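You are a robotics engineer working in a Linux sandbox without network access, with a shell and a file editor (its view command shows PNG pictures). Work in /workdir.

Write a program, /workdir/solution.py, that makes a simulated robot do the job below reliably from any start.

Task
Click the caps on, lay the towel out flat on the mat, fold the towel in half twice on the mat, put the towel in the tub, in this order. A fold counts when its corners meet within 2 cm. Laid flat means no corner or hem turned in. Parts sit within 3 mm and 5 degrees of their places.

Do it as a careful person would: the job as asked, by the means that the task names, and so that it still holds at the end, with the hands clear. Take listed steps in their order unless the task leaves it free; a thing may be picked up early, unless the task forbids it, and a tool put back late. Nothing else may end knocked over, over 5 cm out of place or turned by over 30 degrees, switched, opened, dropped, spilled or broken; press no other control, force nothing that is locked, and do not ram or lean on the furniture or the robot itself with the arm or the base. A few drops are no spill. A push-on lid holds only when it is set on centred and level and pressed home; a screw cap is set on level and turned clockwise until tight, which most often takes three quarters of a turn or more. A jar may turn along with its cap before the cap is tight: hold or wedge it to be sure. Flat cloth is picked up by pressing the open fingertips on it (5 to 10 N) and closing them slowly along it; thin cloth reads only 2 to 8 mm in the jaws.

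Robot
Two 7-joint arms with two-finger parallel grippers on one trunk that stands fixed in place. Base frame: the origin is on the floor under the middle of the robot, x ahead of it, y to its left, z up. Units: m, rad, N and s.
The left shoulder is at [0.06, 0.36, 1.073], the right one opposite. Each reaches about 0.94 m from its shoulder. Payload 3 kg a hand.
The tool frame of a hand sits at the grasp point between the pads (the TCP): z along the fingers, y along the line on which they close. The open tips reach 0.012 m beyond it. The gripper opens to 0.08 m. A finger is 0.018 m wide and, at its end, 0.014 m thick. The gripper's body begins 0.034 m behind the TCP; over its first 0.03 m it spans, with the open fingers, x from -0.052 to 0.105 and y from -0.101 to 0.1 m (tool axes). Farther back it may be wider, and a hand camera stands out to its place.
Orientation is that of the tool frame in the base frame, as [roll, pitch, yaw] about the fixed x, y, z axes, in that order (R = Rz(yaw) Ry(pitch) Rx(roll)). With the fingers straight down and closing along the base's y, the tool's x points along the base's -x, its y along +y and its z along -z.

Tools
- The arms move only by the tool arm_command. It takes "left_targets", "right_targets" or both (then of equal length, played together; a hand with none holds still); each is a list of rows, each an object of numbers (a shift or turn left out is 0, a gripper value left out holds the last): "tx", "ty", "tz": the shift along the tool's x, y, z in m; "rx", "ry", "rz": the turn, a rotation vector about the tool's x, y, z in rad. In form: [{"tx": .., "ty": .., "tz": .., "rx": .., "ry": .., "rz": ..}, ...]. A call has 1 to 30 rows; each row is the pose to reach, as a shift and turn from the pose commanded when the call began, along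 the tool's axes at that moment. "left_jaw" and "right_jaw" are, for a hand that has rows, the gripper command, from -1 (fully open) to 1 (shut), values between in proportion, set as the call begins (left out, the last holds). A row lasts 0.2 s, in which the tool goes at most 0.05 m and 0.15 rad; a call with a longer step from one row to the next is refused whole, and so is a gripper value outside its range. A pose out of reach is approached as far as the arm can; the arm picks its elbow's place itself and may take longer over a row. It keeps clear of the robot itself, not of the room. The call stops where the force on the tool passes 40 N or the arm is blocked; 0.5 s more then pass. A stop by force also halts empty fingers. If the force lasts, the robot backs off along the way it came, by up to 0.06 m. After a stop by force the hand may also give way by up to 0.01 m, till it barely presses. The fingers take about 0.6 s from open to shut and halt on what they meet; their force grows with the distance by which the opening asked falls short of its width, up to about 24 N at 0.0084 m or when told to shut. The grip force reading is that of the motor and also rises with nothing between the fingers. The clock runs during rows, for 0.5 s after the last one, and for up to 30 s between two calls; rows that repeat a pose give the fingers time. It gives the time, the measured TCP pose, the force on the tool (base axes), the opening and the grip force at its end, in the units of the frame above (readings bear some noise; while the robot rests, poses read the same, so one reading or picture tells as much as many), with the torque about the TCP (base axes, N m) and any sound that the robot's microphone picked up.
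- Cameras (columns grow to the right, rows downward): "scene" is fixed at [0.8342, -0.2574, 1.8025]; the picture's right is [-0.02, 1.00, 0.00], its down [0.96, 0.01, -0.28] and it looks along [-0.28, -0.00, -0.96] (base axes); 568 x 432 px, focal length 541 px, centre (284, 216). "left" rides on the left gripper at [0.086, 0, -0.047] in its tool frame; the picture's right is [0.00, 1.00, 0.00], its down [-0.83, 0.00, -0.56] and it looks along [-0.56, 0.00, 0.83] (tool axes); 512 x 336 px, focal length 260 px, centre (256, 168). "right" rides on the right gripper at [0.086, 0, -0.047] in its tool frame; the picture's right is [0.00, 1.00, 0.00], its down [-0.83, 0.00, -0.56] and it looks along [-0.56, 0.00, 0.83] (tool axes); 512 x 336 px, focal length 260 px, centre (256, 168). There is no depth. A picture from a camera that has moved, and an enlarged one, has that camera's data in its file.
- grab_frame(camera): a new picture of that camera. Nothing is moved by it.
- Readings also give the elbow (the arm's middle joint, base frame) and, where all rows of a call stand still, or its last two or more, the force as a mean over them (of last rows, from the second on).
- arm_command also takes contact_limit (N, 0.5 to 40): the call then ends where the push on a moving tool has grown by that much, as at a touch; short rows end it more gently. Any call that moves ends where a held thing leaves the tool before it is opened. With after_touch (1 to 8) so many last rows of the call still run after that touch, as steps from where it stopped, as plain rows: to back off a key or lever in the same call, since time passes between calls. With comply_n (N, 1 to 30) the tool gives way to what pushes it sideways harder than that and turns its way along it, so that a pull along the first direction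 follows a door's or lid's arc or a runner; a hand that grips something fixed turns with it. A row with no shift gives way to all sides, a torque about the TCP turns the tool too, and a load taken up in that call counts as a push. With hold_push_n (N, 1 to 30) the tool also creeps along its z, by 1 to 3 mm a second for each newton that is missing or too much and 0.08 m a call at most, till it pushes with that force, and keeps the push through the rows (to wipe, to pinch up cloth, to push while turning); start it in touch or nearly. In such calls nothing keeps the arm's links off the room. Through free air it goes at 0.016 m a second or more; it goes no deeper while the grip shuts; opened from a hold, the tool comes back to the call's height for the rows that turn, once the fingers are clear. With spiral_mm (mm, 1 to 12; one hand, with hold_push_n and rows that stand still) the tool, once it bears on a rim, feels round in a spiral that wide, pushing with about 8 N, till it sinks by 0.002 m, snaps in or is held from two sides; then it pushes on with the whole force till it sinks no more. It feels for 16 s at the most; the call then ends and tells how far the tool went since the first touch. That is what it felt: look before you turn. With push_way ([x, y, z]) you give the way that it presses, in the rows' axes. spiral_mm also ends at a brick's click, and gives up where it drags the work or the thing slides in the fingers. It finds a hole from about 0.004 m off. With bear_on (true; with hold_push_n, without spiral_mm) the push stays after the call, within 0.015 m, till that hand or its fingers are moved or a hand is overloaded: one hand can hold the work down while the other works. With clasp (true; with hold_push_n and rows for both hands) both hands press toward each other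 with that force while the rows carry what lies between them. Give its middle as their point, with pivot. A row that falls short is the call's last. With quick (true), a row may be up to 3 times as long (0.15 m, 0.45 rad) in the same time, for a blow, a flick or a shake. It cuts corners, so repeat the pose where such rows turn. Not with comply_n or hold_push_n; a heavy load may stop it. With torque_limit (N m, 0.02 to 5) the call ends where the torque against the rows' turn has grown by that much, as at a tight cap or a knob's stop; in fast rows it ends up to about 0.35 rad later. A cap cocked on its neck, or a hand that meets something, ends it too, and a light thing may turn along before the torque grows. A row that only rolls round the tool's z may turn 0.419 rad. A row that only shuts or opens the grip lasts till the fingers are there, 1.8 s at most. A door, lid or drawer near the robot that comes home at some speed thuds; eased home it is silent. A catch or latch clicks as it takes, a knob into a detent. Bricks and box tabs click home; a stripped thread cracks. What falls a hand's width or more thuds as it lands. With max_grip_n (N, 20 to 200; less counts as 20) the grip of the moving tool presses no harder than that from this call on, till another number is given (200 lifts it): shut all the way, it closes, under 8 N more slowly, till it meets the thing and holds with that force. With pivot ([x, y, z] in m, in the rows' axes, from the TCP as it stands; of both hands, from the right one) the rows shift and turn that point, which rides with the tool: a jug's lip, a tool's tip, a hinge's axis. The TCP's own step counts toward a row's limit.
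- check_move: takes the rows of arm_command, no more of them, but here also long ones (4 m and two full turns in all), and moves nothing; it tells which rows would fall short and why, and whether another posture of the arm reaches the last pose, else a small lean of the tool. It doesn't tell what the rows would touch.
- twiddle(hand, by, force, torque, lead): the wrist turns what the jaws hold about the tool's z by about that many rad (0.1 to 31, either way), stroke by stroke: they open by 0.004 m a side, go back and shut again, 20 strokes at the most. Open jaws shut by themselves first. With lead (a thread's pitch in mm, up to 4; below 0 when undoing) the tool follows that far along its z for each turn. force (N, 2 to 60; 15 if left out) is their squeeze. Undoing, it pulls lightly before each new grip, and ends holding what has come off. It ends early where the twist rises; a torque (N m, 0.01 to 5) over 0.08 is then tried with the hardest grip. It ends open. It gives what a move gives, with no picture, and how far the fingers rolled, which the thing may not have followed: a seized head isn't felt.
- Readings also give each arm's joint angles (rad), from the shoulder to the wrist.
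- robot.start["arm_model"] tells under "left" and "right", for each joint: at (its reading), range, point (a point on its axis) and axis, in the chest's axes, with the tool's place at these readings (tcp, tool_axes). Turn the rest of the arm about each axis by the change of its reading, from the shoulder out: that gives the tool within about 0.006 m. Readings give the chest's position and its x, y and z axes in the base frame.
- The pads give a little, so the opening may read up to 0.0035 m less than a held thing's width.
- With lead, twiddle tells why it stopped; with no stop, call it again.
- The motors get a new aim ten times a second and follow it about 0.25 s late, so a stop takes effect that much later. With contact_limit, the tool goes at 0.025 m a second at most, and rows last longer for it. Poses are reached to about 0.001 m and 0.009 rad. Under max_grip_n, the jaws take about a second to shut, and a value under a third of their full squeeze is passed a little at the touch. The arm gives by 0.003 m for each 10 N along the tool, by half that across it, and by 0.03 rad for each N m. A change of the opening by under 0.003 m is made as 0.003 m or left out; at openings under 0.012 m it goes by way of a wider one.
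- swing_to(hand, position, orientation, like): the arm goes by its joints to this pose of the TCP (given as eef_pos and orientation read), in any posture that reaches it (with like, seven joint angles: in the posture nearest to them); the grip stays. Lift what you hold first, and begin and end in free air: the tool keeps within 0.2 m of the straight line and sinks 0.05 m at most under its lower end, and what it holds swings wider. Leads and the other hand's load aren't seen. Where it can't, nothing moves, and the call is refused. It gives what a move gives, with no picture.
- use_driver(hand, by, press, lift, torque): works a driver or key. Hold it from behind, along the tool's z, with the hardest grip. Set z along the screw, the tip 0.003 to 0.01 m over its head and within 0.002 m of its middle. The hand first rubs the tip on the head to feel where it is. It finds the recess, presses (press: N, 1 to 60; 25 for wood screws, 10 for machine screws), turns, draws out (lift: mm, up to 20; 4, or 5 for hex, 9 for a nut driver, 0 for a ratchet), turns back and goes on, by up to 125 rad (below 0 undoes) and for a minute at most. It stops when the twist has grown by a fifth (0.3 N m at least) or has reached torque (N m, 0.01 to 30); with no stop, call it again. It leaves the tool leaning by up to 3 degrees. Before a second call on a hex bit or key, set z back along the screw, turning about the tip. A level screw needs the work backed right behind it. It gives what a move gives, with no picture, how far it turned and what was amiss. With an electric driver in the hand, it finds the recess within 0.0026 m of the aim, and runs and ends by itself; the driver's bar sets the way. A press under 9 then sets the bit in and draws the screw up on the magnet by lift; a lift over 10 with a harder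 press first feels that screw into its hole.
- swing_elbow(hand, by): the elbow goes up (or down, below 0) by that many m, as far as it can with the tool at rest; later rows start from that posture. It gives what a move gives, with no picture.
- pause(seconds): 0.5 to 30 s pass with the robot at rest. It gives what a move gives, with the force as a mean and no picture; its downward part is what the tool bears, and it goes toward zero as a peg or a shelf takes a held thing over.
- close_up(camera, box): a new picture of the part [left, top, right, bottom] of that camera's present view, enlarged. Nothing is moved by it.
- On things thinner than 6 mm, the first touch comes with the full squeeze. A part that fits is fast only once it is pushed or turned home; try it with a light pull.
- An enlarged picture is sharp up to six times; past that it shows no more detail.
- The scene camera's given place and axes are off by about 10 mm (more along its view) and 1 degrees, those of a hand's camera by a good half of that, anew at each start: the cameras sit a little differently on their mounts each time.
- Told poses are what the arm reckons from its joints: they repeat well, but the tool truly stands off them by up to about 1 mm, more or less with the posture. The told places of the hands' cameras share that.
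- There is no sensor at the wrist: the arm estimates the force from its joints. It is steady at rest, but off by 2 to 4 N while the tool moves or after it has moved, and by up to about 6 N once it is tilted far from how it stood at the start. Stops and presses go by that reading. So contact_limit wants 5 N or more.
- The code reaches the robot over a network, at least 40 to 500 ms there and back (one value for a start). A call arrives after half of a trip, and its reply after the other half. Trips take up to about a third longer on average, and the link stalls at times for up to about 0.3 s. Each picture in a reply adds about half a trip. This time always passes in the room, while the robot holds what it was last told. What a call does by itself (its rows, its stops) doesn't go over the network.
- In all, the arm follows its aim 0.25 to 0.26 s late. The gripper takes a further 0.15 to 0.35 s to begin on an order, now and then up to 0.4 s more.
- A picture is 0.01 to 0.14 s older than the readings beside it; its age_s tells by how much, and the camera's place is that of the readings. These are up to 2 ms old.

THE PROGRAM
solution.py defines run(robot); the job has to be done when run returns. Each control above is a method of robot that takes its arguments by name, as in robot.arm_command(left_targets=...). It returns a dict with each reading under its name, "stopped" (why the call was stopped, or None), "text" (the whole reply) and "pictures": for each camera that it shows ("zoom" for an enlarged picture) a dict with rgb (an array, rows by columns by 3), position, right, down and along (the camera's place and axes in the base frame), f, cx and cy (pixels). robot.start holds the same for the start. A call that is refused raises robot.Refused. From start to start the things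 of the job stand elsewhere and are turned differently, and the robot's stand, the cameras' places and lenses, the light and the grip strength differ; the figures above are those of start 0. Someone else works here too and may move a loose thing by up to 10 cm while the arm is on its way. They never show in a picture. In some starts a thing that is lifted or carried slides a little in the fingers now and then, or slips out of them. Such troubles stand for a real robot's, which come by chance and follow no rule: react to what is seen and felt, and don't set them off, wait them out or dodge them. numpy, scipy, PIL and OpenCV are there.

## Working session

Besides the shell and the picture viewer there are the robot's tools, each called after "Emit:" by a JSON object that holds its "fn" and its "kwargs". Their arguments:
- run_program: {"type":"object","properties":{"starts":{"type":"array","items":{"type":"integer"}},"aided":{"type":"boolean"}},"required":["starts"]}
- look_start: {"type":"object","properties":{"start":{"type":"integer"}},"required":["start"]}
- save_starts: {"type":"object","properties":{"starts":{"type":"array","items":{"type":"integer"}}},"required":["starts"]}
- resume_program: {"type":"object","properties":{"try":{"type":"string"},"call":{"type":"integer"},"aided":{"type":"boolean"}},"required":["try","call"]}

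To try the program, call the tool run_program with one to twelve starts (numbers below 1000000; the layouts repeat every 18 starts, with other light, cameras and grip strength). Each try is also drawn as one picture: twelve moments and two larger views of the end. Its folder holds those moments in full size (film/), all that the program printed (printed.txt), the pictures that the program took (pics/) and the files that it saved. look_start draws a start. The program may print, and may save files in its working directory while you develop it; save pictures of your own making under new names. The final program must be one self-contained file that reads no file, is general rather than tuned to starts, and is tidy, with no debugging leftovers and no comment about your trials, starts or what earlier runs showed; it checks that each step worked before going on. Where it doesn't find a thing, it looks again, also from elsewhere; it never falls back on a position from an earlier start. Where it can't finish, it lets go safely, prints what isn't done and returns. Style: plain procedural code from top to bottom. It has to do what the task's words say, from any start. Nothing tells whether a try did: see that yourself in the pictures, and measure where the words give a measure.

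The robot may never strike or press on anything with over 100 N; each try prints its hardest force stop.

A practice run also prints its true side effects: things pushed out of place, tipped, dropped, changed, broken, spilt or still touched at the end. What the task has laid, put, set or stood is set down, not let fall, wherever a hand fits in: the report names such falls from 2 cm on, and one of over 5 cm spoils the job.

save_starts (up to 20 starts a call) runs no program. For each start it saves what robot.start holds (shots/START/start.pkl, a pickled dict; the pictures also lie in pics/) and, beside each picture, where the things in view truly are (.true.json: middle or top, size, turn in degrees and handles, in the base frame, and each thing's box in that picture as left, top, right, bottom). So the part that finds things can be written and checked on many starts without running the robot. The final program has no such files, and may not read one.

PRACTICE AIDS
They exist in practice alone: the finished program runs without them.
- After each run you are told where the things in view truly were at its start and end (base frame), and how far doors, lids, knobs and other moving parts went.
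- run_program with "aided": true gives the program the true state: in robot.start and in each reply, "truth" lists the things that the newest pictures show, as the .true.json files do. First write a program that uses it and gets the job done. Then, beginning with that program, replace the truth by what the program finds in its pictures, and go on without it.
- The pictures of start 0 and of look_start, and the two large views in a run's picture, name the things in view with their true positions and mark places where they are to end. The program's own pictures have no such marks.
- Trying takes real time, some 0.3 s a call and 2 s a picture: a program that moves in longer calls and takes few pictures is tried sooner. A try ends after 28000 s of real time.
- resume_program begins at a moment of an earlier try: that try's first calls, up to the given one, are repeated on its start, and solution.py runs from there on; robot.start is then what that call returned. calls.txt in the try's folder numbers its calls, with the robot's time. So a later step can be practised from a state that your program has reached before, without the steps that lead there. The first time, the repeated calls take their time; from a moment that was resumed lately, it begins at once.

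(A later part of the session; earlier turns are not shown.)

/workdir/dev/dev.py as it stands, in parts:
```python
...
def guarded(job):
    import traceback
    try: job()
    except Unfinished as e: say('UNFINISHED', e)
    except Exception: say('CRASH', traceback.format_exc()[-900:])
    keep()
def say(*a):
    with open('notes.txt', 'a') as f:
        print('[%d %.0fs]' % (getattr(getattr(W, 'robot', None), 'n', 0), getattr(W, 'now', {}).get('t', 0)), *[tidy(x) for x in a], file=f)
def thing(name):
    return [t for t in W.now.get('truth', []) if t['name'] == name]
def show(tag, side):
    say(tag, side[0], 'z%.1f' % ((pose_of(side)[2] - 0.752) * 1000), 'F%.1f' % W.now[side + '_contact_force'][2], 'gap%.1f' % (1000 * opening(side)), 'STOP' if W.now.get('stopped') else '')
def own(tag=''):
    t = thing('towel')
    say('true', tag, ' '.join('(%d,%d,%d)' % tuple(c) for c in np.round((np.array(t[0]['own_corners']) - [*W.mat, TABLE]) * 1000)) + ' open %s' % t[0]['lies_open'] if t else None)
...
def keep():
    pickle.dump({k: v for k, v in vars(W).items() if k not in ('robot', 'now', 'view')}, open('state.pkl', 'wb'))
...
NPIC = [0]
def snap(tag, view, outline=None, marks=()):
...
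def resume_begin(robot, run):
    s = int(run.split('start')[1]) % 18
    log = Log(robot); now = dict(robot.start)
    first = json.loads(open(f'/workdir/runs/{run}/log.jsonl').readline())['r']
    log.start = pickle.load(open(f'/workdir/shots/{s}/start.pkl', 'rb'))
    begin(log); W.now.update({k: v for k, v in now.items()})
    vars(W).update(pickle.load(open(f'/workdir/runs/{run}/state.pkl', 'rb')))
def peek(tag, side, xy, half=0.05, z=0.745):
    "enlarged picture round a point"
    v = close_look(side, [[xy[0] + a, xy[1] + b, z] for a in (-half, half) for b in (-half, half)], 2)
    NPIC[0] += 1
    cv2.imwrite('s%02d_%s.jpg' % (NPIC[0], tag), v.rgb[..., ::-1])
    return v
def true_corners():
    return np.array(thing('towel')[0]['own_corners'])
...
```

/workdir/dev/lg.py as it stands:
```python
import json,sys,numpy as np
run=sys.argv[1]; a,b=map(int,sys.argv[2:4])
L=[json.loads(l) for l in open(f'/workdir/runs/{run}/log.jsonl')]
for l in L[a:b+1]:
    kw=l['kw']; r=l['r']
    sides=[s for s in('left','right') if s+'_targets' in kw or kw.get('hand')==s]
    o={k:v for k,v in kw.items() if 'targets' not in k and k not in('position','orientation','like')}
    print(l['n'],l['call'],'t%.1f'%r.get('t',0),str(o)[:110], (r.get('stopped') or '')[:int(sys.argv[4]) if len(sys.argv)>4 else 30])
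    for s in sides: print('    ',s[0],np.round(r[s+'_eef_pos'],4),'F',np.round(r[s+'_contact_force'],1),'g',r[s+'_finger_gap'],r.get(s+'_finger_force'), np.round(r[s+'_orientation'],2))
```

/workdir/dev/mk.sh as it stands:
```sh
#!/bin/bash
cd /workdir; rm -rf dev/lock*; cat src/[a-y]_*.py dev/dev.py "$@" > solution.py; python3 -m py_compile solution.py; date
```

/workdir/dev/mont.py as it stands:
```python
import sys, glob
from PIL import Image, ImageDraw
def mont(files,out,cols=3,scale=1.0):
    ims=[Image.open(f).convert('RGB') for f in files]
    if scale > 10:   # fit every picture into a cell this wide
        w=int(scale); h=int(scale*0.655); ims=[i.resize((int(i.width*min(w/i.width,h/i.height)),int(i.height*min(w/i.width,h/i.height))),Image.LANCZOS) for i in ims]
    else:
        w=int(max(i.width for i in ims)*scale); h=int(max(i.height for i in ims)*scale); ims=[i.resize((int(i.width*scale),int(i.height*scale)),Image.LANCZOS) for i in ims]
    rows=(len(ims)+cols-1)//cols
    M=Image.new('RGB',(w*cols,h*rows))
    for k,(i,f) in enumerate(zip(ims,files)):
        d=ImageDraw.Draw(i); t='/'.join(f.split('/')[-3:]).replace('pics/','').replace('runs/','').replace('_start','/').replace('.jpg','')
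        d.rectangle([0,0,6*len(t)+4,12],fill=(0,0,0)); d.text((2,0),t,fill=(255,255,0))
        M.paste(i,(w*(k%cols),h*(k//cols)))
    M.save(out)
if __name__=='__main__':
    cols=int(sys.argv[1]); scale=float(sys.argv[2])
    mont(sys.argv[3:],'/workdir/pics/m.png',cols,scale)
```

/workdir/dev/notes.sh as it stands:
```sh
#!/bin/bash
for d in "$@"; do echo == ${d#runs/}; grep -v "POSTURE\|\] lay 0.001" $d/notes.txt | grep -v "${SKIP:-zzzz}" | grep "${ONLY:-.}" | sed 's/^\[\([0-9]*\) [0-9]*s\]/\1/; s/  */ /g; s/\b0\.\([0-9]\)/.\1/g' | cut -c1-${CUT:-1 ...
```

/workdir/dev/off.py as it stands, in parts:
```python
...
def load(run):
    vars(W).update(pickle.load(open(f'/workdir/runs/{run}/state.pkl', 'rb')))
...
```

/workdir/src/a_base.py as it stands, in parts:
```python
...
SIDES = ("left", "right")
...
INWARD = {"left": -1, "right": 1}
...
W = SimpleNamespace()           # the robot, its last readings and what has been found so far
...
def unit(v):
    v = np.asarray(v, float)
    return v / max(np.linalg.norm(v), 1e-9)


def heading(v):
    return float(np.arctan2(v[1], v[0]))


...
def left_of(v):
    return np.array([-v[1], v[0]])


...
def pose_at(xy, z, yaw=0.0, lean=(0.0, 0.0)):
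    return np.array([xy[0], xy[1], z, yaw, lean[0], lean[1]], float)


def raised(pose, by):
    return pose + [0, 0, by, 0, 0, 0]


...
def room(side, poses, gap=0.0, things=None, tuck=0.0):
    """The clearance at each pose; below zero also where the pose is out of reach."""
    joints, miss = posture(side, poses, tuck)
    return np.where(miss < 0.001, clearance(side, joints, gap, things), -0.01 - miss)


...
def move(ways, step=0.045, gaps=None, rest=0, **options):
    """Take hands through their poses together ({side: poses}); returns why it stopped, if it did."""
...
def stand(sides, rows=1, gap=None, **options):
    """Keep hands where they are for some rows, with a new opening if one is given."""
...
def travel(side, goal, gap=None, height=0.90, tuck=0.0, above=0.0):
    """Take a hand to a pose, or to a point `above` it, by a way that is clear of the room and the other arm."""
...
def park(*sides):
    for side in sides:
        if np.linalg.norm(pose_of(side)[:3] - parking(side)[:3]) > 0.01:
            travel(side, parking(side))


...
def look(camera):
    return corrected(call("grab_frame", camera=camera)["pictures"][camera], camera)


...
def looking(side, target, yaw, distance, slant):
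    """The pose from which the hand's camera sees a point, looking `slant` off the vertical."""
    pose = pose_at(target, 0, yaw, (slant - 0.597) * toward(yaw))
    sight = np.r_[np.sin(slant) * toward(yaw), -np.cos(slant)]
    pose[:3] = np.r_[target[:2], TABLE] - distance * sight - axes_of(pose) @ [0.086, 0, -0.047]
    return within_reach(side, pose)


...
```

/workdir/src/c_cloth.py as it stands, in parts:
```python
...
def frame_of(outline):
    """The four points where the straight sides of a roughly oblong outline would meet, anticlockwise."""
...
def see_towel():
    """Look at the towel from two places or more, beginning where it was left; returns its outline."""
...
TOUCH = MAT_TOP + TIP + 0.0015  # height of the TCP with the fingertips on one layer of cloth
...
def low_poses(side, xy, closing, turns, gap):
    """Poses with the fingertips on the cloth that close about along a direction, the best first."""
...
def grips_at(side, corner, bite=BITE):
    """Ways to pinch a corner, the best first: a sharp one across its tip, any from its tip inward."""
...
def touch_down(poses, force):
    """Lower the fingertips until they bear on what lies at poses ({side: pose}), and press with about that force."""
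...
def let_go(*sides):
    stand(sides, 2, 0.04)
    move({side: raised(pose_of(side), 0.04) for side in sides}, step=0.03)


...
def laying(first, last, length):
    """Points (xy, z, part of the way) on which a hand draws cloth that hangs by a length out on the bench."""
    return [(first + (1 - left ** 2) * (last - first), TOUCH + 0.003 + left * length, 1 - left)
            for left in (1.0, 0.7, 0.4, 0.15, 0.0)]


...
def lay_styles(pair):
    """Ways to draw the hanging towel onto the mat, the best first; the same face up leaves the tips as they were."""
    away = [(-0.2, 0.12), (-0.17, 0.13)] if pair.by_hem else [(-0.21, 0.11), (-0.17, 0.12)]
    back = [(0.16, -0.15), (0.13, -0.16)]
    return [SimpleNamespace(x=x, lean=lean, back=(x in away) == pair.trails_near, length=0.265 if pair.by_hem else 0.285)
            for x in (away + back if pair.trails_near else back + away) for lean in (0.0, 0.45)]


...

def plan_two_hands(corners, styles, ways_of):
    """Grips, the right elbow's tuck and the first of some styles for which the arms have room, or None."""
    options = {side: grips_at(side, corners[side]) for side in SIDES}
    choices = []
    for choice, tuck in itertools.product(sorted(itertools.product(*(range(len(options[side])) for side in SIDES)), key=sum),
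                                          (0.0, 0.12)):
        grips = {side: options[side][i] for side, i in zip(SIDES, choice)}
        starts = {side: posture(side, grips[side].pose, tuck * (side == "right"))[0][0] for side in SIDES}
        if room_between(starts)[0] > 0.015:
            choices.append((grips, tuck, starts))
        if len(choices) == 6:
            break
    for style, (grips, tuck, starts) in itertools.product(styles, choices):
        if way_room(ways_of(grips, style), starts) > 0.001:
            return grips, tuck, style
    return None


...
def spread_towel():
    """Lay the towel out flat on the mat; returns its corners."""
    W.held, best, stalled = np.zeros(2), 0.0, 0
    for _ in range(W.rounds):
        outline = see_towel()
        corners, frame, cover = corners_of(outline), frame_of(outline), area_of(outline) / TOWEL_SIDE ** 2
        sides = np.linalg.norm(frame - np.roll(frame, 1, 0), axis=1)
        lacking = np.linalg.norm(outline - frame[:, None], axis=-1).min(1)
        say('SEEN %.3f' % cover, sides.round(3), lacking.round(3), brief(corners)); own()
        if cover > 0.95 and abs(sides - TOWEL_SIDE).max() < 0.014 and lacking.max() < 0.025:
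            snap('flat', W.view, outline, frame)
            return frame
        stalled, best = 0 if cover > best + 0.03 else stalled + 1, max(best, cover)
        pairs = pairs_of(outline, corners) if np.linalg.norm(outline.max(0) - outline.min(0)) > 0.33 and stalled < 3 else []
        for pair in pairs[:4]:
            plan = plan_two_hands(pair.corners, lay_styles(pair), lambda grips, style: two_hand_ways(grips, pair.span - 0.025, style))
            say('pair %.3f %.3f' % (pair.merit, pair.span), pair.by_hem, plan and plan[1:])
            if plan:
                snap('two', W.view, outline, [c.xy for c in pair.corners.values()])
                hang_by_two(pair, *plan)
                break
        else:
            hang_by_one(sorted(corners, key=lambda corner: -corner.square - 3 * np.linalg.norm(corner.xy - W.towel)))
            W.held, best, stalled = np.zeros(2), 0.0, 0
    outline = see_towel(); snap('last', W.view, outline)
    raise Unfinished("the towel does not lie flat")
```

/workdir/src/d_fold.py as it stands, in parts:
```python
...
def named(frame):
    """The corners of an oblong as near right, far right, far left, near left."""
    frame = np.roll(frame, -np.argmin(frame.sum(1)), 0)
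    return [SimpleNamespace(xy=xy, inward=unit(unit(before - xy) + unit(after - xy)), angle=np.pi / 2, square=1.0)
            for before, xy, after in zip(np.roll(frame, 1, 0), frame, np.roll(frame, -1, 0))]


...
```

```bash
cd /workdir; for s in 4 17 8; do python3 - <<E
import pickle
d=pickle.load(open('runs/022_start$s/state.pkl','rb')); pickle.dump({k:d[k] for k in('mat','error','cast')},open('cache/$s.pkl','wb'))
E
done; SKIP="true (" CUT=100 dev/notes.sh runs/022_start{0,1,2,6,9,10}
```

```text
== 022_start0
0 hover 0
7 SEEN .271 [.129 .186 .134 .189] [.026 .019 .011 .018] (190,388:76) (57,228:0) (92,338:0) (239,280:
7 true (105,282,1) (74,214,16) (89,257,37) (192,392,1) open .28
14 pinch X [1. 3.] 0 lean0.2 l z2.3 F0.4 gap2.4 
27 SEEN .619 [.391 .198 .306 .211] [.037 .083 .026 .037] (126,287:15) (-114,-33:80) (-121,104:0) (51
27 true (3,72,2) (-119,-36,2) (13,102,2) (131,291,1) open .62
27 pair .233 .308 F (0,<x=(.16,-.15) lean=0 back=T length=.285>)
35 pinch X [-2. 3.] 0 lean0.0 l z1.5 F-.2 gap2.7 
43 pinch R [2. 5.] 0 lean0.0 r z3.4 F6.7 gap4.1 
48 true hang .313 (3,-81,223) (36,-212,230) (-3,28,106) (11,165,316) open .13
61 SEEN .507 [.324 .135 .333 .212] [.052 .006 .041 .019] (-131,147:0) (18,31:86) (-111,-224:67) (-17
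61 true (-121,-83,2) (-113,-230,1) (22,31,4) (-139,147,5) open .52
61 pair .429 .288 T (0,<x=(-.2,.12) lean=0 back=T length=.265>)
69 pinch X [ 3. -2.] 0 lean0.4 l z4.0 F-.9 gap2.4 
77 pinch X [7. 3.] 0 lean0.2 r z1.9 F0.3 gap2.0 
81 true hang .274 (-9,-117,60) (1,-140,315) (-1,138,331) (33,120,71) open .09
106 SEEN .959 [.295 .284 .277 .285] [.005 0. .008 .011] (129,-137:73) (122,134:30) (-162,138:25) (-1
106 true (-151,-146,8) (125,-140,2) (122,133,16) (-165,142,2) open .96
114 pinch X [ 4. -7.] 0 lean0.2 l z2.9 F-1.0 gap2.0 
122 pinch X [2. 8.] 0 lean0.0 r z3.2 F1.2 gap0.0 
128 pinch X [-1. 6.] 4 lean0.0 r z1.6 F0.7 gap2.0 
131 fold span .2754 2
134 true held (117,-134,23) (133,-143,2) (120,132,16) (101,141,7) open .42
138 true off (88,-128,15) (133,-143,2) (129,129,17) (86,139,21) open .43
140 ODD ['left hand out of reach, approached as far as the arm can: row 8 (row 8: the arm is stret
141 ODD row 3 (left hand): the force on the tool changed by as much as w ['left hand out of reach, a
142 ODD ['left hand out of reach, approached as far as the arm can: row 2 (row 2: the arm is stret
147 true brushed (112,-107,16) (133,-143,2) (136,143,12) (117,169,27) open .38
== 022_start1
0 hover .0004
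7 SEEN .272 [.174 .142 .177 .148] [.019 .021 .034 .01 ] (159,225:0) (140,427:82) (97,240:0) (90,353:
7 true (119,307,1) (126,248,40) (129,244,34) (140,431,1) open .28
14 pinch X [0. 3.] 0 lean0.0 l z0.4 F0.1 gap2.3 
27 SEEN .496 [.349 .172 .242 .219] [.031 .031 .026 .021] (126,332:0) (-65,-8:78) (121,162:0) (-95,14
27 true (25,171,2) (-66,-11,3) (34,186,2) (132,339,1) open .5
27 pair .257 .289 T (0,<x=(.16,-.15) lean=0 back=T length=.265>)
35 pinch X [0. 3.] 0 lean0.0 l z0.7 F1.5 gap2.5 
43 pinch R [1. 4.] 0 lean0.0 r z2.6 F8.7 gap2.5 
47 true hang .300 (3,-92,230) (-21,-213,202) (2,34,113) (9,160,313) open .15
71 SEEN .596 [.253 .25 .277 .27 ] [.118 .006 .008 .001] (-184,148:0) (-84,-200:0) (49,35:77) (-132,1
71 true (-96,-98,2) (-85,-205,1) (54,35,2) (-184,153,5) open .6
71 pair .298 .271 T (0,<x=(.16,-.15) lean=0 back=F length=.265>)
79 pinch X [3. 0.] 0 lean0.0 l z1.7 F1.4 gap2.5 
87 pinch X [-1. -1.] 0 lean0.0 r z3.2 F1.9 gap0.0 
93 pinch X [-13. -2.] 4 lean0.0 r z4.3 F2.8 gap3.4 
97 true hang .243 (-14,-167,137) (-2,-137,312) (0,135,325) (-12,111,83) open .12
125 SEEN .686 [.24 .23 .28 .235] [.026 .013 .004 .016] (-140,120:0) (67,107:49) (-6,-164:42) (-160,1
125 true (-5,-168,2) (-165,-122,8) (-113,104,13) (66,109,12) open .69
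125 pair .355 .282 T (0,<x=(.16,-.15) lean=0 back=F length=.265>)
133 pinch X [4. 6.] 0 lean0.0 l z1.9 F0.4 gap2.0 
141 pinch X [7. 2.] 0 lean0.0 r z3.2 F0.6 gap2.0 
145 true hang .274 (13,-140,314) (-18,-151,97) (-59,121,63) (-2,142,332) open .16
169 SEEN .794 [.266 .236 .29 .246] [.004 .017 .003 .003] (73,149:71) (-176,136:2) (61,-136:0) (-142,
169 true (-115,-139,2) (75,-129,2) (74,151,7) (-150,141,8) open .79
169 pair .342 .260 T (0,<x=(-.2,.12) lean=.45 back=T length=.265>)
177 pinch X [2. 3.] 0 lean0.0 l z1.4 F0.0 gap2.0 
185 pinch R [-1. 4.] 0 lean0.2 r z4.4 F2.5 gap2.5 
189 true hang .250 (-16,-169,62) (12,-156,310) (-1,128,318) (-25,118,61) open .08
213 UNFINISHED the towel does not lie flat
== 022_start2
0 hover 0
7 SEEN .272 [.199 .152 .177 .126] [.043 .012 .007 .018] (129,511:82) (147,300:0) (82,314:0) (222,454
7 true (104,385,1) (115,318,17) (93,330,23) (126,514,1) open .26
14 pinch X [-2. -0.] 0 lean0.0 l z0.3 F0.5 gap1.9 
27 SEEN .510 [.209 .167 .367 .267] [.039 .025 .023 .036] (118,384:0) (-6,9:80) (-63,142:0) (105,64:0
27 true (63,191,1) (-7,7,3) (72,189,2) (118,389,7) open .51
27 pair .257 .321 F (0,<x=(-.21,.11) lean=.45 back=T length=.285>)
35 pinch X [-4. 8.] 0 lean0.0 l z0.2 F0.4 gap1.9 
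43 pinch R [4. 9.] 0 lean0.0 r z3.2 F6.9 gap2.9 
47 true hang .337 (-17,62,131) (-12,-188,218) (-11,-50,220) (0,214,323) open .14
60 SEEN .519 [.286 .248 .204 .265] [.014 .111 .002 .024] (163,171:0) (49,-170:3) (-48,69:1) (131,-13
60 true (-37,62,2) (88,-159,2) (44,-61,2) (157,176,6) open .51
60 pair .130 .259 T (0,<x=(.16,-.15) lean=0 back=T length=.265>)
68 pinch R [-1. 1.] 0 lean0.0 l z2.6 F6.2 gap3.8 
76 pinch X [-3. 2.] 0 lean0.0 r z3.1 F1.4 gap3.0 
80 true hang .260 (-2,158,342) (-6,-86,307) (8,-114,126) (-1,166,92) open .13
81 ODD ['left hand out of reach, approached as far as the arm can: row 1 (row 1: joint 1 at its e
103 SEEN .796 [.29 .216 .28 .26 ] [.009 .018 .001 .006] (-179,177:8) (71,167:84) (39,-111:0) (-161,-
103 true (-169,164,15) (-136,-81,2) (37,-112,5) (71,171,3) open .77
103 pair .348 .281 T (0,<x=(-.2,.12) lean=0 back=T length=.265>)
111 pinch X [1. 2.] 0 lean0.4 l z4.0 F0.4 gap1.9 
119 pinch X [1. 0.] 0 lean0.0 r z2.9 F2.5 gap3.6 
123 true hang .263 (18,148,68) (-4,-119,92) (0,-89,335) (10,163,318) open .1
146 SEEN .910 [.291 .254 .281 .289] [.012 0. .02 .008] (137,-98:4) (-157,154:73) (121,157:0) (-91,-1
146 true (-160,155,2) (-108,-115,16) (131,-90,18) (114,162,2) open .88
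146 pair .384 .274 T (0,<x=(.16,-.15) lean=0 back=T length=.265>)
154 pinch X [-1. 1.] 0 lean0.4 l z4.2 F2.1 gap2.5 
162 pinch R [-1. -1.] 0 lean0.2 r z4.5 F2.1 gap2.7 
166 true hang .262 (1,171,312) (0,-103,334) (12,-114,74) (-7,163,86) open .11
192 UNFINISHED the towel does not lie flat
== 022_start6
0 hover .0004
7 SEEN .267 [.13 .184 .144 .166] [.021 .02 .012 .016] (201,448:73) (88,286:0) (49,333:0) (242,361:0)
7 true (111,369,1) (72,302,8) (105,355,25) (201,453,1) open .28
14 pinch X [0. 0.] 0 lean0.0 l z0.9 F1.0 gap2.2 
27 SEEN .490 [.355 .182 .395 .147] [.033 .067 .109 .008] (149,328:0) (-111,32:88) (-30,220:0) (-95,1
27 true (41,191,1) (-115,32,3) (42,170,2) (145,332,2) open .49
27 pair .260 .291 T (0,<x=(.16,-.15) lean=0 back=T length=.265>)
35 pinch X [2. 6.] 0 lean0.0 l z0.7 F0.0 gap2.6 
43 ODD row 3 (right hand): the force on the tool passed its limit at 40 
43 pinch R [-2. -1.] 0 lean0.2 r z3.8 F11.3 gap2.6 STOP
47 true hang .321 (-9,-67,218) (-4,-222,217) (-1,19,119) (7,156,321) open .14
47 lay -.0049 <x=(-.17,.13) lean=.45 back=F length=.265>
59 ODD row 1 (right hand): the force on the tool passed its limit at 40 
74 SEEN .614 [.279 .216 .277 .191] [.063 .005 .005 .005] (-142,121:0) (40,28:82) (-76,-220:76) (-206
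74 true (-128,-73,2) (-76,-224,3) (42,29,7) (-140,118,14) open .63
74 pair .458 .274 T (0,<x=(-.2,.12) lean=0 back=T length=.265>)
75 tight way .00681
75 REFUSED it found no way there; nothing moved
83 pinch R [ 0. -0.] 0 lean0.6 l z5.9 F12.5 gap2.2 
91 pinch X [ 6. -2.] 0 lean0.0 r z0.7 F0.5 gap1.9 
95 true hang .273 (17,-117,60) (-1,-138,320) (9,126,321) (21,158,61) open .08
122 SEEN .975 [.288 .284 .288 .288] [.002 .004 .001 .009] (105,165:12) (-172,-129:48) (103,-125:66) 
122 true (108,-128,2) (-172,-131,17) (-184,146,20) (102,167,13) open .96
130 pinch X [0. 0.] 0 lean0.0 l z4.1 F3.1 gap3.3 
138 pinch X [5. 2.] 0 lean0.0 r z5.0 F3.6 gap1.9 
141 fold span .2624 1
144 true held (108,-122,2) (91,-93,22) (94,141,30) (84,174,7) open .39
148 true off (108,-122,2) (123,-90,18) (80,145,38) (84,174,7) open .4
156 true brushed (108,-122,2) (138,-96,2) (114,165,28) (84,174,6) open .44
== 022_start9
0 hover .0008
7 SEEN .266 [.147 .202 .133 .167] [.037 .032 .005 .013] (212,314:19) (33,228:0) (159,387:0) (101,195
7 true (78,288,1) (67,215,9) (64,234,12) (148,382,1) open .27
14 pinch X [-5. 16.] 0 lean0.0 l z0.6 F0.4 gap2.9 
27 SEEN .316 [.267 .168 .275 .115] [.015 .094 .022 .043] (-33,162:0) (161,358:0) (-4,128:0) (18,114:
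27 true (-35,161,2) (23,125,2) (60,229,33) (90,328,1) open .32
35 pinch X [ 6. -13.] 0 lean0.0 l z2.2 F0.3 gap2.1 
48 SEEN .306 [.3 .116 .335 .079] [.033 .015 .014 .033] (144,328:4) (-38,41:1) (-59,149:0) (4,71:0) (
48 true (-39,36,2) (64,257,1) (129,285,1) (-62,144,9) open .33
48 pair .253 .298 T (0,<x=(-.2,.12) lean=0 back=T length=.265>)
56 pinch R [ 1. -1.] 0 lean0.0 l z5.0 F6.8 gap4.5 
65 pinch X [ 2. -2.] 0 lean0.0 r z2.7 F1.0 gap2.4 
69 true hang .324 (-1,-176,325) (33,91,245) (2,170,300) (-54,22,165) open .18
102 SEEN .184 [.103 .134 .139 .212] [.004 .011 .073 .01 ] (-9,289:0) (-147,363:0) (-179,324:0) (-186
102 true (-10,289,15) (-178,341,6) (-174,309,6) (-147,259,11) open .2
102 UNFINISHED no part of the towel is within reach
== 022_start10
0 hover .0008
10 SEEN .286 [.158 .199 .129 .168] [.038 .012 .002 .014] (161,388:79) (37,222:0) (97,189:0) (112,359
10 true (82,286,1) (70,211,4) (71,226,9) (162,392,1) open .29
17 pinch X [1. 3.] 0 lean0.0 l z1.4 F-2.1 gap2.2 
30 SEEN .547 [.354 .178 .339 .151] [.032 .061 .031 .002] (128,338:10) (-106,12:84) (92,320:0) (137,1
30 true (19,131,2) (-110,12,4) (28,187,2) (130,342,1) open .56
30 pair .291 .303 T (0,<x=(.16,-.15) lean=0 back=T length=.265>)
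38 pinch X [2. 3.] 0 lean0.0 l z1.3 F-.5 gap2.5 
46 pinch R [-5. -4.] 0 lean0.0 r z2.5 F8.5 gap2.9 
50 true hang .323 (-17,-57,226) (-7,-211,234) (-18,21,116) (1,199,317) open .16
76 SEEN .627 [.275 .172 .254 .263] [.025 .011 .009 .001] (-195,182:0) (-71,-189:0) (32,31:58) (-217,
76 true (-129,-56,2) (-70,-191,1) (35,32,3) (-197,186,3) open .63
76 pair .245 .273 T None
76 pair .224 .243 F (0,<x=(-.21,.11) lean=0 back=T length=.285>)
90 SEEN .630 [.276 .175 .253 .262] [.024 .013 .011 .002] (-195,183:0) (-71,-188:0) (32,32:53) (-219,
90 true (-129,-56,2) (-70,-191,1) (35,32,3) (-197,186,3) open .63
90 pair .239 .273 T None
90 pair .220 .244 F (0,<x=(-.21,.11) lean=0 back=T length=.285>)
104 SEEN .630 [.276 .174 .254 .263] [.025 .012 .01 .002] (-191,184:0) (-72,-188:0) (33,31:58) (-218,
104 true (-129,-56,2) (-70,-191,1) (35,32,3) (-197,186,3) open .63
104 pair .249 .272 T None
104 pair .222 .243 F (0,<x=(-.21,.11) lean=0 back=T length=.285>)
118 UNFINISHED the towel does not lie flat
```

```bash
cd /workdir && ls runs/022_start0/s*; python3 dev/mont.py 4 390 $(ls runs/022_start0/s*.jpg | tail -n +2 | head -16)
```

```text
runs/022_start0/s01_one.jpg
runs/022_start0/s02_two.jpg
runs/022_start0/s03_two.jpg
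runs/022_start0/s04_laid_left.jpg
runs/022_start0/s05_laid_right.jpg
runs/022_start0/s06_pressed_left.jpg
runs/022_start0/s07_pressed_right.jpg
runs/022_start0/s08_flat.jpg
runs/022_start0/s09_held_left.jpg
runs/022_start0/s10_held_right.jpg
runs/022_start0/s11_off_left.jpg
runs/022_start0/s12_off_right.jpg
runs/022_start0/s13_brushed_left.jpg
runs/022_start0/s14_brushed_right.jpg
runs/022_start0/s15_fold1.jpg
runs/022_start0/solution.py
runs/022_start0/state.pkl
```

View /workdir/pics/m.png

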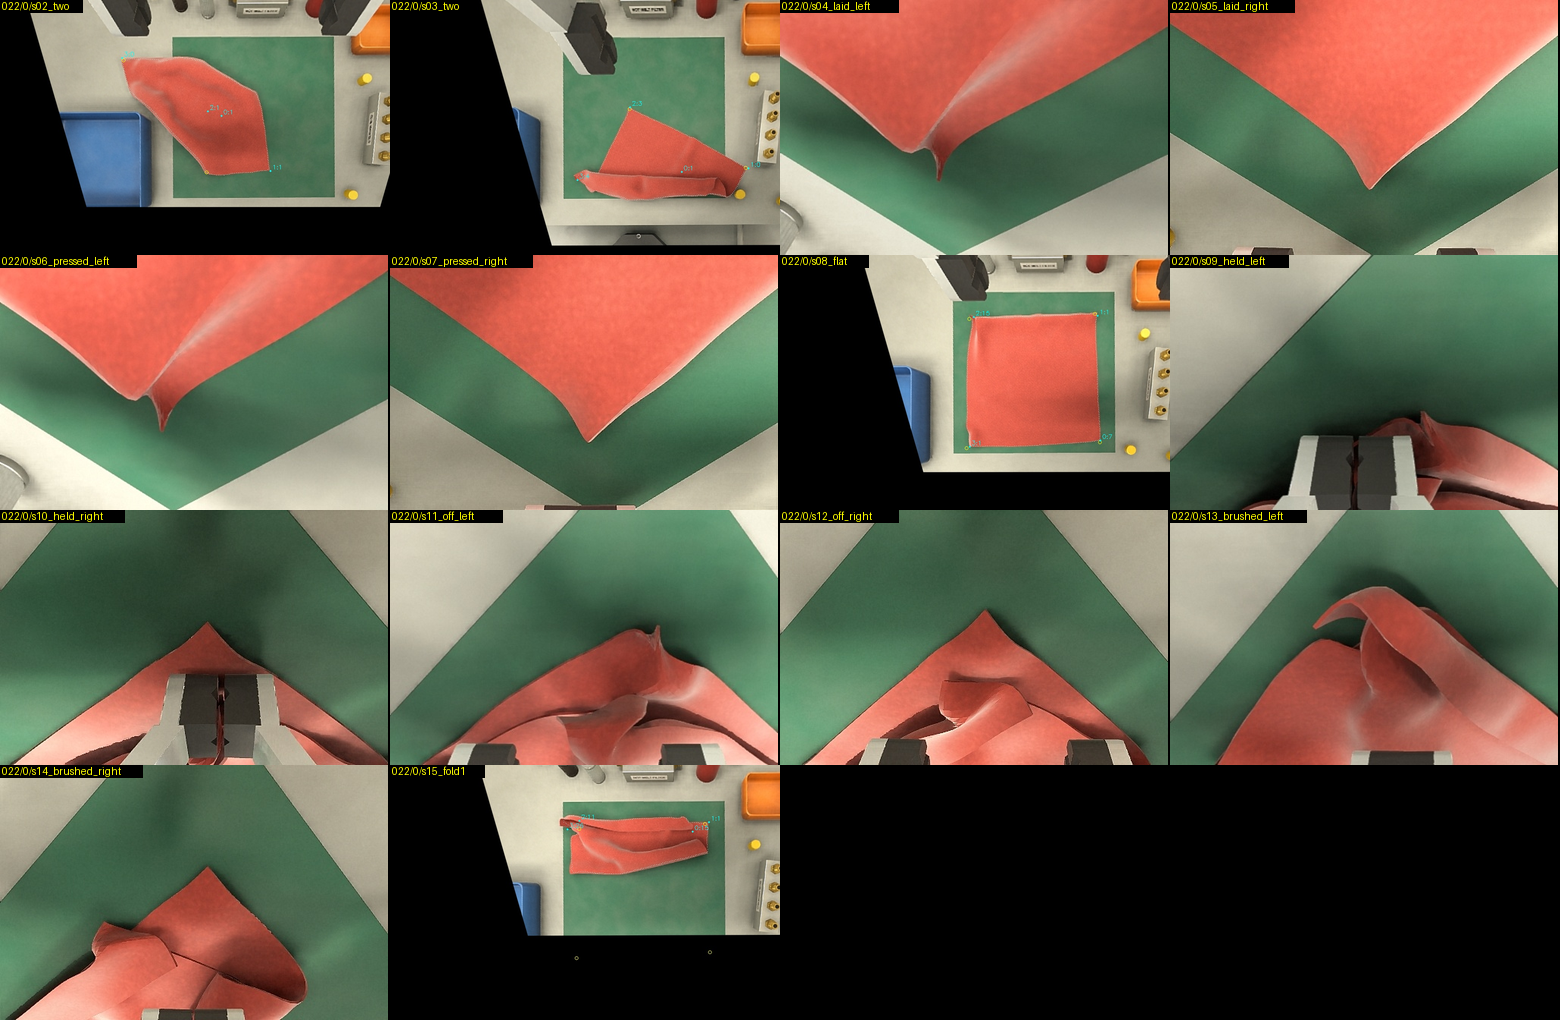

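```bash
cd /workdir && python3 - <<'E'
p='src/c_cloth.py'; s=open(p).read()
s=s.replace('''def plan_two_hands(corners, styles, ways_of):
    """Grips, the right elbow's tuck and the first of some styles for which the arms have room, or None."""
    options = {side: grips_at(side, corners[side]) for side in SIDES}
''','''def plan_two_hands(options, styles, ways_of):
    """One of each hand's grips, the right elbow's tuck and the first style for which the arms have room, or None."""
''')
s=s.replace("plan_two_hands(pair.corners, lay_styles(pair),","plan_two_hands({side: grips_at(side, pair.corners[side]) for side in SIDES}, lay_styles(pair),")
open(p,'w').write(s)
E
cat > dev/z1.py <<'E'
def meet(tag):
    if not thing('towel'): return say(tag, 'unseen')
    C = true_corners(); own(tag)
    say('   dist', [int(1000 * np.linalg.norm(C[i] - C[j])) for i, j in itertools.combinations(range(4), 2)])
def side_view(tag, side, xy, yaw=0.0, d=0.25):
    travel(side, looking(side, xy, yaw, d, 0.7), 0.08); peek(tag, side, xy, 0.12)
def iron(side, c, d=0.02):
    pose = low_poses(side, c.xy + d * c.inward, left_of(c.inward), (0.0, 0.2, -0.2), 0.03)[0]
    travel(side, pose, 0.0, 0.80, above=0.04); peek('iron0', side, c.xy + 0.02 * c.inward, 0.04)
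    move({side: raised(pose, 0.012)}); touch_down({side: pose}, 5); show('down', side)
    stand([side], 3, 0.022); show('opened', side)
    move({side: raised(pose, 0.04)}); peek('iron1', side, c.xy + 0.02 * c.inward, 0.04)
def fold1(frame, gap=0.05, inset=0.008):
    nr, fr, fl, nl = (c.xy for c in named(frame))
    mids = {'left': (nl + fl) / 2, 'right': (nr + fr) / 2}
    v = unit(mids['left'] - mids['right']); u = -left_of(v)
    options = {s: [SimpleNamespace(pose=p) for p in low_poses(s, mids[s] + INWARD[s] * inset * v, u, (0.0,), gap)] for s in SIDES}
    c0 = (mids['left'] + mids['right']) / 2
    def ways_of(grips, style):
        last = W.mat + [-0.07, c0[1] - W.mat[1]]; first = last + 0.16 * u
        steps = [(c0, TOUCH + 0.06, 0), (c0, TOUCH + 0.13, 0), (first, TOUCH + 0.16, 0)] + laying(first, last, 0.14)
        return {s: [g.pose] + [pose_at(g.pose[:2] + xy - c0, z + (g.pose[2] - TOUCH) + 0.003 * part, g.pose[3], g.pose[4:] + part * style * u) for xy, z, part in steps] for s, g in grips.items()}
    grips, tuck, style = plan_two_hands(options, [0.3, 0.0], ways_of)
    say('plan', [g.pose for g in grips.values()], tuck, style)
    park('right')
    for s in SIDES: travel(s, grips[s].pose, gap, 0.84, tuck * (s == 'right'), 0.02)
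    touch_down({s: g.pose for s, g in grips.items()}, 7)
    stand(SIDES, 3, 0.0, max_grip_n=20)
    for s in SIDES: show('pinched', s); peek('pinched', s, grips[s].pose[:2], 0.07)
    ways = ways_of(grips, style)
    move({s: w[1:4] for s, w in ways.items()}, step=0.025, rest=2)
    v = look('scene'); meet('up'); cv2.imwrite('s%02d_up.jpg' % NPIC[0], v.rgb[100:340, 120:480, ::-1])
    move({s: w[4:] for s, w in ways.items()}, step=0.02)
    let_go(*SIDES)
    W.towel = W.mat; outline = see_towel(); snap('fold1', W.view, outline); meet('fold1')
    return frame_of(outline)
def fold2(frame, gap=0.07, force=8, side='right', off=0.0):
    nr, fr, fl, nl = (c.xy for c in named(frame))
    v = unit(nl + fl - nr - fr); c0 = frame.mean(0) - off * left_of(v)
    pose = low_poses(side, c0, v, (0.0,), gap)[0]
    travel(side, pose, gap, 0.84, 0, 0.025)
    touch_down({side: raised(pose, 0.002)}, force)
    stand([side], 3, 0.0, max_grip_n=20); show('pinched', side); peek('pinched2', side, c0, 0.1)
    last = c0 + 0.07 * v; first = last - 0.16 * v
    steps = [(c0, TOUCH + 0.06, 0), (c0, TOUCH + 0.13, 0), (first, TOUCH + 0.16, 0)] + laying(first, last, 0.14)
    way = [pose_at(xy, z + 0.008 * part, pose[3], pose[4:] - part * 0.3 * v) for xy, z, part in steps]
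    move({side: way[:3]}, step=0.025, rest=2)
    travel('left', looking('left', first, -1.2, 0.42, 1.0)); peek('up2', 'left', first, 0.12, 0.83); meet('up2'); park('left')
    move({side: way[3:]}, step=0.02); let_go(side)
    outline = see_towel(); snap('fold2', W.view, outline); meet('fold2')
    side_view('fold2', 'right', W.towel, 0.8)
def job():
    W.towel = W.mat
    outline = see_towel(); frame = frame_of(outline); meet('flat')
    iron('left', named(frame)[2]); meet('ironed'); park('left')
    frame = fold1(frame); keep()
    fold2(frame)
def run(robot):
    resume_begin(robot, '022_start0')
    guarded(job)
E
dev/mk.sh dev/z1.py; grep -n "^10[5-7]\b" runs/022_start0/calls.txt | cut -c1-150; head -3 runs/022_start0/calls.txt | cut -c1-200
```

```text
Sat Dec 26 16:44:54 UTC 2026
105:105 177.5 s arm_command
106:106 177.7 s grab_frame
107:107 180.4 s swing_to
1 1.2 s swing_to
2 3.1 s swing_to
3 4.0 s arm_command
```

Emit:
{"fn": "resume_program", "kwargs": {"try": "022_start0", "call": 106, "aided": true}}

```text
start 0: the program ran to its end; ended at 185 s after 6 calls; force stops 0; side effects: none; picture: runs/023_start0/film.png
truly, at the start (base frame, m): glue manifold middle [0.608, -0.524, 0.763], turned 174.0 degrees; yellow port cap middle [0.719, -0.497, 0.749], turned -79.0 degrees; yellow port cap middle [0.585, -0.6, 0.749], turned -129.0 degrees; yellow port cap middle [0.468, -0.465, 0.749], turned 120.0 degrees; yellow port cap middle [0.453, -0.558, 0.749], turned -37.0 degrees; towel middle [0.77, 0.027, 0.756], its own corners [[0.745, 0.028, 0.741], [0.714, -0.04, 0.756], [0.729, 0.003, 0.777], [0.832, 0.138, 0.741]], 28% lying open; mat top [0.64, -0.255, 0.741], turned -90.0 degrees; tub middle [0.54, 0.07, 0.765],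 turned -90.0 degrees; burnt screen middle [0.89, -0.095, 0.765], turned -90.0 degrees; new screen middle [0.875, -0.155, 0.765], turned -90.0 degrees; screen retainer middle [0.92, -0.035, 0.745], turned -90.0 degrees
truly, at the end (base frame, m): glue manifold middle [0.608, -0.524, 0.763], turned 174.0 degrees; yellow port cap middle [0.719, -0.497, 0.749], turned -79.0 degrees; yellow port cap middle [0.585, -0.6, 0.749], turned -129.0 degrees; yellow port cap middle [0.468, -0.465, 0.749], turned 120.0 degrees; yellow port cap middle [0.453, -0.558, 0.749], turned -37.0 degrees; towel middle [0.625, -0.252, 0.743], its own corners [[0.489, -0.4, 0.748], [0.765, -0.394, 0.742], [0.762, -0.121, 0.756], [0.475, -0.112, 0.742]], 96% lying open; mat top [0.64, -0.255, 0.741], turned -90.0 degrees; tub top [0.54, 0.073, 0.744], turned -91.0 degrees; tub middle [0.54, 0.073, 0.765], turned -91.0 degrees; filter bell middle [0.885, -0.395, 0.777], turned -90.0 degrees; glue filter base middle [0.895, -0.27, 0.803], turned -90.0 degrees; scrap tray middle [0.82, -0.525, 0.755], turned -90.0 degrees; new screen middle [0.875, -0.155, 0.765], turned -90.0 degrees
```

```bash
cd /workdir; cat runs/023_start0/notes.txt | cut -c1-200
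```

```text
[6 184s] true flat (-151,-146,8) (125,-140,2) (122,133,16) (-165,142,2) open 0.96
[6 184s]    dist (276,390,288,273,404,287)
[6 184s] CRASH Traceback (most recent call last):
  File "solution.py", line 1226, in guarded
    try: job()
         ~~~^^
  File "solution.py", line 1360, in job
    iron('left', named(frame)[2]); meet('ironed'); park('left')
    ~~~~^^^^^^^^^^^^^^^^^^^^^^^^^
  File "solution.py", line 1313, in iron
    pose = low_poses(side, c.xy + d * c.inward, left_of(c.inward), (0.0, 0.2, -0.2), 0.03)[0]
           ~~~~~~~~~~~~~~~~~~~~~~~~~~~~~~~~~~~~~~~~~~~~~~~~~~~~~~~~~~~~~~~~~~~~~~~~~~~~~~~^^^
IndexError: list index out of range
```

```bash
cd /workdir && sed -i "s/iron('left', named(frame)\[2\]); meet('ironed'); park('left')/iron('right', named(frame)[2]); meet('ironed')/" dev/z1.py && dev/mk.sh dev/z1.py
```

```text
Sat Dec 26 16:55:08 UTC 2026
```

Emit:
{"fn": "resume_program", "kwargs": {"try": "022_start0", "call": 106, "aided": true}}

```text
start 0: the program ran to its end; ended at 276 s after 65 calls; force stops 0; side effects: none; picture: runs/024_start0/film.png
truly, at the start (base frame, m): glue manifold middle [0.608, -0.524, 0.763], turned 174.0 degrees; yellow port cap middle [0.719, -0.497, 0.749], turned -79.0 degrees; yellow port cap middle [0.585, -0.6, 0.749], turned -129.0 degrees; yellow port cap middle [0.468, -0.465, 0.749], turned 120.0 degrees; yellow port cap middle [0.453, -0.558, 0.749], turned -37.0 degrees; towel middle [0.77, 0.027, 0.756], its own corners [[0.745, 0.028, 0.741], [0.714, -0.04, 0.756], [0.729, 0.003, 0.777], [0.832, 0.138, 0.741]], 28% lying open; mat top [0.64, -0.255, 0.741], turned -90.0 degrees; tub middle [0.54, 0.07, 0.765], turned -90.0 degrees; burnt screen middle [0.89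, -0.095, 0.765], turned -90.0 degrees; new screen middle [0.875, -0.155, 0.765], turned -90.0 degrees; screen retainer middle [0.92, -0.035, 0.745], turned -90.0 degrees
truly, at the end (base frame, m): glue manifold middle [0.608, -0.524, 0.763], turned 174.0 degrees; yellow port cap middle [0.719, -0.497, 0.749], turned -79.0 degrees; yellow port cap middle [0.585, -0.6, 0.749], turned -129.0 degrees; yellow port cap middle [0.468, -0.465, 0.749], turned 120.0 degrees; yellow port cap middle [0.453, -0.558, 0.749], turned -37.0 degrees; towel middle [0.636, -0.259, 0.755], its own corners [[0.68, -0.383, 0.742], [0.701, -0.293, 0.742], [0.693, -0.266, 0.742], [0.63, -0.201, 0.742]], 28% lying open; mat top [0.64, -0.255, 0.741], turned -90.0 degrees; tub top [0.54, 0.073, 0.744], turned -91.0 degrees; test record slip middle [0.475, 0.34, 0.881], its own corners [[0.425, 0.374, 0.88], [0.425, 0.306, 0.881], [0.525, 0.306, 0.88], [0.525, 0.374, 0.88]], 100% lying open; rubber stamp middle [0.59, 0.355, 0.918], turned -90.0 degrees; test record slip middle [0.479, 0.412, 0.881], its own corners [[0.429, 0.446, 0.88], [0.429, 0.378, 0.88], [0.529, 0.378, 0.88], [0.529, 0.446, 0.88]], 100% lying open; filter bell middle [0.885, -0.395, 0.777], turned -90.0 degrees; test record slip middle [0.475, 0.484, 0.881], its own corners [[0.425, 0.518, 0.88], [0.425, 0.45, 0.88], [0.525, 0.45, 0.88], [0.525, 0.518, 0.88]], 100% lying open; glue filter base middle [0.895, -0.27, 0.803], turned -90.0 degrees; scrap tray middle [0.82, -0.525, 0.755], turned -90.0 degrees; ink pad middle [0.585, 0.455, 0.886], turned -88.0 degrees
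truly, parts that move: bronze bush slides from 0 (shut) to 10 (open) mm: 0 at the start, 0 to 0 on the way, 0 at the end
```

```bash
cd /workdir; CUT=200 dev/notes.sh runs/024_start0; python3 dev/mont.py 4 390 runs/024_start0/s*.jpg
```

```text
== 024_start0
6 true flat (-151,-146,8) (125,-140,2) (122,133,16) (-165,142,2) open .96
6 dist (276,390,288,273,404,287)
13 down r z14.2 F5.8 gap0.3 
14 opened r z14.8 F1.6 gap22.4 
16 true ironed (-151,-146,8) (125,-140,2) (120,132,17) (-165,142,2) open .96
16 dist (276,388,288,272,404,285)
16 plan ([ .616 -.114 .756 1.61 .016 -.4 ],[ .627 -.386 .754 -1.531 0. -0. ]) 0 .3
26 pinched l z5.3 F1.9 gap2.4 
27 pinched r z3.1 F5.0 gap12.2 
30 true up (94,-134,42) (94,-146,30) (105,146,13) (98,152,43) open .1
30 dist (16,281,286,292,298,31)
42 true fold1 (45,-137,2) (73,-148,2) (73,144,15) (35,154,10) open .55
42 dist (30,282,291,292,304,39)
47 pinched r z3.4 F4.7 gap2.7 
51 true up2 (46,-133,2) (66,-90,37) (56,-48,44) (0,55,2) open .19
51 dist (58,95,193,43,163,124)
62 true fold2 (40,-129,2) (61,-39,2) (53,-12,2) (-10,53,2) open .28
62 dist (92,117,188,28,116,90)
```

View /workdir/pics/m.png

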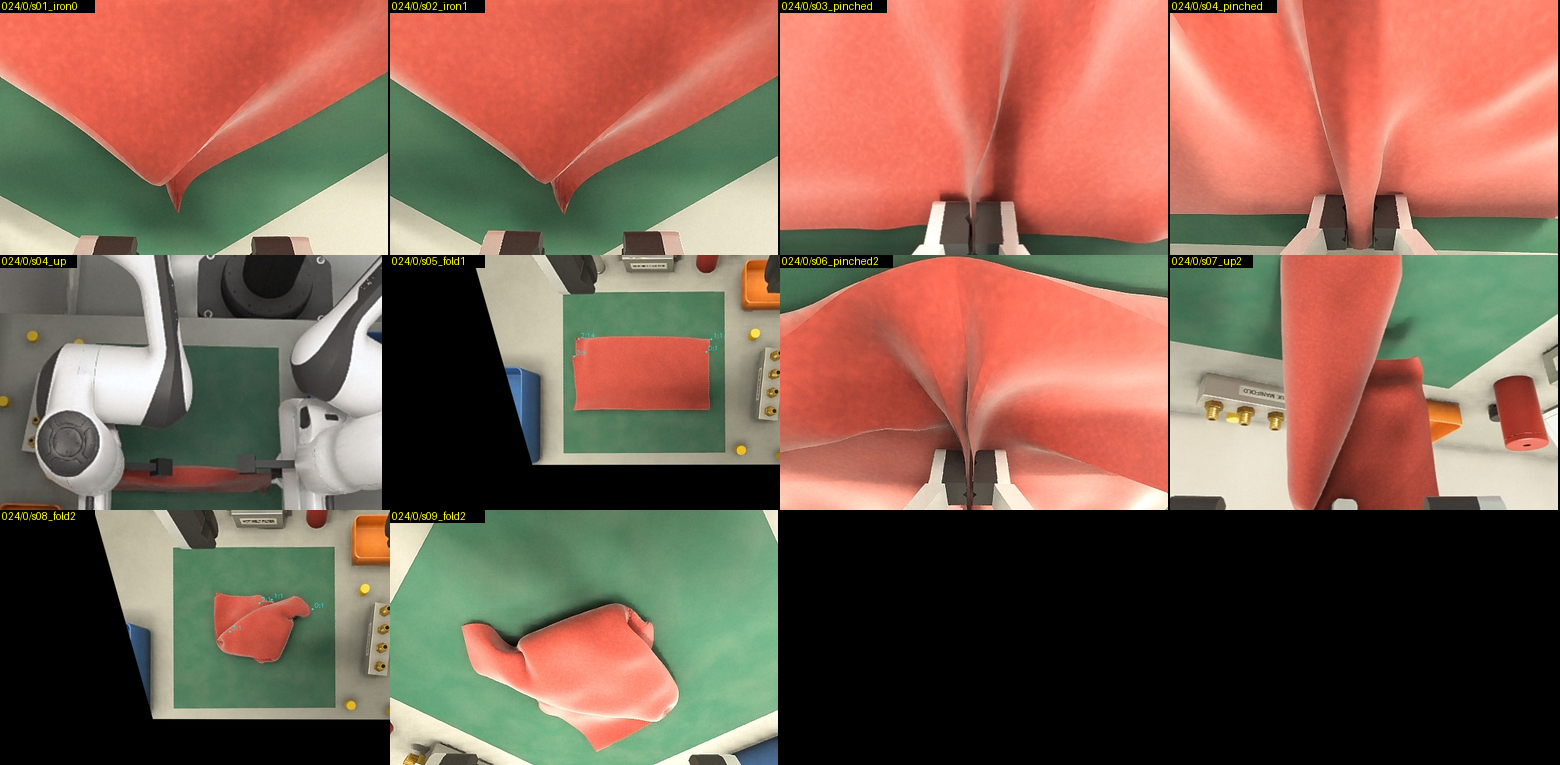

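```bash
cd /workdir && python3 dev/lg.py 024_start0 21 29; python3 - <<'E'
p='/workdir/dev/z1.py'; s=open(p).read()
a=s.index("def fold2("); b=s.index("def job")
s=s[:a]+'''def fold2(frame, gap=0.04, force=8, side='right', inset=0.008):
    nr, fr, fl, nl = (c.xy for c in named(frame))
    v = unit(nl - nr); u = -left_of(v); c0 = (nl + nr) / 2 + inset * u
    yaw = heading(u); pose = pose_at(c0, TOUCH + 0.002, yaw, 0.0 * u)
    travel(side, pose, gap, 0.84, 0, 0.025)
    touch_down({side: pose}, force); show('down', side)
    stand([side], 3, 0.0, max_grip_n=20); show('pinched', side); peek('pinched2', side, c0, 0.1)
    last = W.mat + 0.09 * v - 0.02 * u; first = last - 0.22 * v
    tilt = -0.75 * u
    way = [pose_at(c0 + 0.01 * u, TOUCH + 0.06, yaw, 0.3 * tilt), pose_at(c0 + 0.05 * u, TOUCH + 0.16, yaw, 0.8 * tilt), pose_at(c0 + 0.08 * u, TOUCH + 0.22, yaw, tilt), pose_at(first, TOUCH + 0.22, yaw, tilt)]
    way += [pose_at(xy, z + 0.01 * part, yaw, tilt - part * 0.3 * v) for xy, z, part in laying(first, last, 0.20)]
    say('room', room(side, np.array(way)))
    move({side: way[:4]}, step=0.025, rest=2); show('up', side)
    travel('left', looking('left', first, -1.5, 0.5, 1.0)); peek('up2', 'left', first, 0.14, 0.85); meet('up2'); park('left')
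    move({side: way[4:]}, step=0.02); let_go(side)
    outline = see_towel(); snap('fold2', W.view, outline); meet('fold2')
    side_view('fold2', 'right', W.towel, 0.8)
def job():
    W.towel = W.mat
    outline = see_towel(); frame = frame_of(outline); meet('flat')
    frame = fold1(frame, 0.036); keep()
    fold2(frame)
def run(robot):
    resume_begin(robot, '022_start0')
    guarded(job)
'''
s=s.replace("touch_down({s: g.pose for s, g in grips.items()}, 7)","touch_down({s: g.pose for s, g in grips.items()}, 11)\n    for s in SIDES: show('down', s)")
s=s.replace("    ways = ways_of(grips, style)\n    move(","    meet('pinched')\n    ways = ways_of(grips, style)\n    move(")
s=s.replace("    let_go(*SIDES)\n    W.towel","    peek('laid', 'left', ways['left'][-1][:2], 0.1); meet('laid')\n    let_go(*SIDES)\n    W.towel")
open(p,'w').write(s)
E
dev/mk.sh dev/z1.py
```

```text
21 swing_to t209.1 {'hand': 'right'} 
     r [ 0.6273 -0.3854  0.8399] F [ 2.6 -1.6  1.4] g 0.0224 0.1 [ 3.14 -0.    1.61]
22 arm_command t210.2 {'right_jaw': -0.25} 
     r [ 0.626  -0.3854  0.7748] F [-1.1 -0.5 -0.6] g 0.0503 0.1 [-3.14 -0.    1.61]
23 arm_command t212.7 {'contact_limit': 5} stopped in row 9 (left hand): 
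     l [ 0.616  -0.1141  0.758 ] F [ 1.3 -0.1  0. ] g 0.0503 0.0 [ 3.14 -0.4  -1.53]
24 arm_command t215.2 {'contact_limit': 5} stopped in row 9 (right hand):
     r [ 0.6267 -0.3854  0.7554] F [ 1.8 -1.3  2.2] g 0.0503 0.1 [-3.14 -0.    1.61]
25 arm_command t216.1 {} 
     l [ 0.616  -0.114   0.7578] F [0.4 0.  2. ] g 0.0503 0.1 [-3.14 -0.4  -1.53]
     r [ 0.6267 -0.3854  0.7552] F [ 0.7 -1.   5.3] g 0.0503 0.0 [-3.14 -0.    1.61]
26 arm_command t218.9 {'max_grip_n': 20, 'left_jaw': 1.0, 'right_jaw': 1.0} 
     l [ 0.6154 -0.1147  0.7573] F [ 0.1 -1.6  1.9] g 0.0024 23.7 [-3.14 -0.4  -1.53]
     r [ 0.6267 -0.3854  0.7551] F [-0.7 -0.7  5. ] g 0.0122 18.1 [ 3.14 -0.    1.61]
27 close_up t0.0 {'camera': 'left', 'box': [16, 79, 475, 336]} 
28 close_up t0.0 {'camera': 'right', 'box': [0, 43, 512, 336]} 
29 arm_command t222.6 {} 
     l [ 0.7257 -0.1078  0.9143] F [-0.7 -1.3 -2. ] g 0.0024 23.7 [-3.14 -0.4  -1.53]
     r [ 0.7348 -0.379   0.9118] F [-0.5 -1.3  0.5] g 0.0119 17.4 [-3.14 -0.    1.61]
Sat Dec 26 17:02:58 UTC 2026
```

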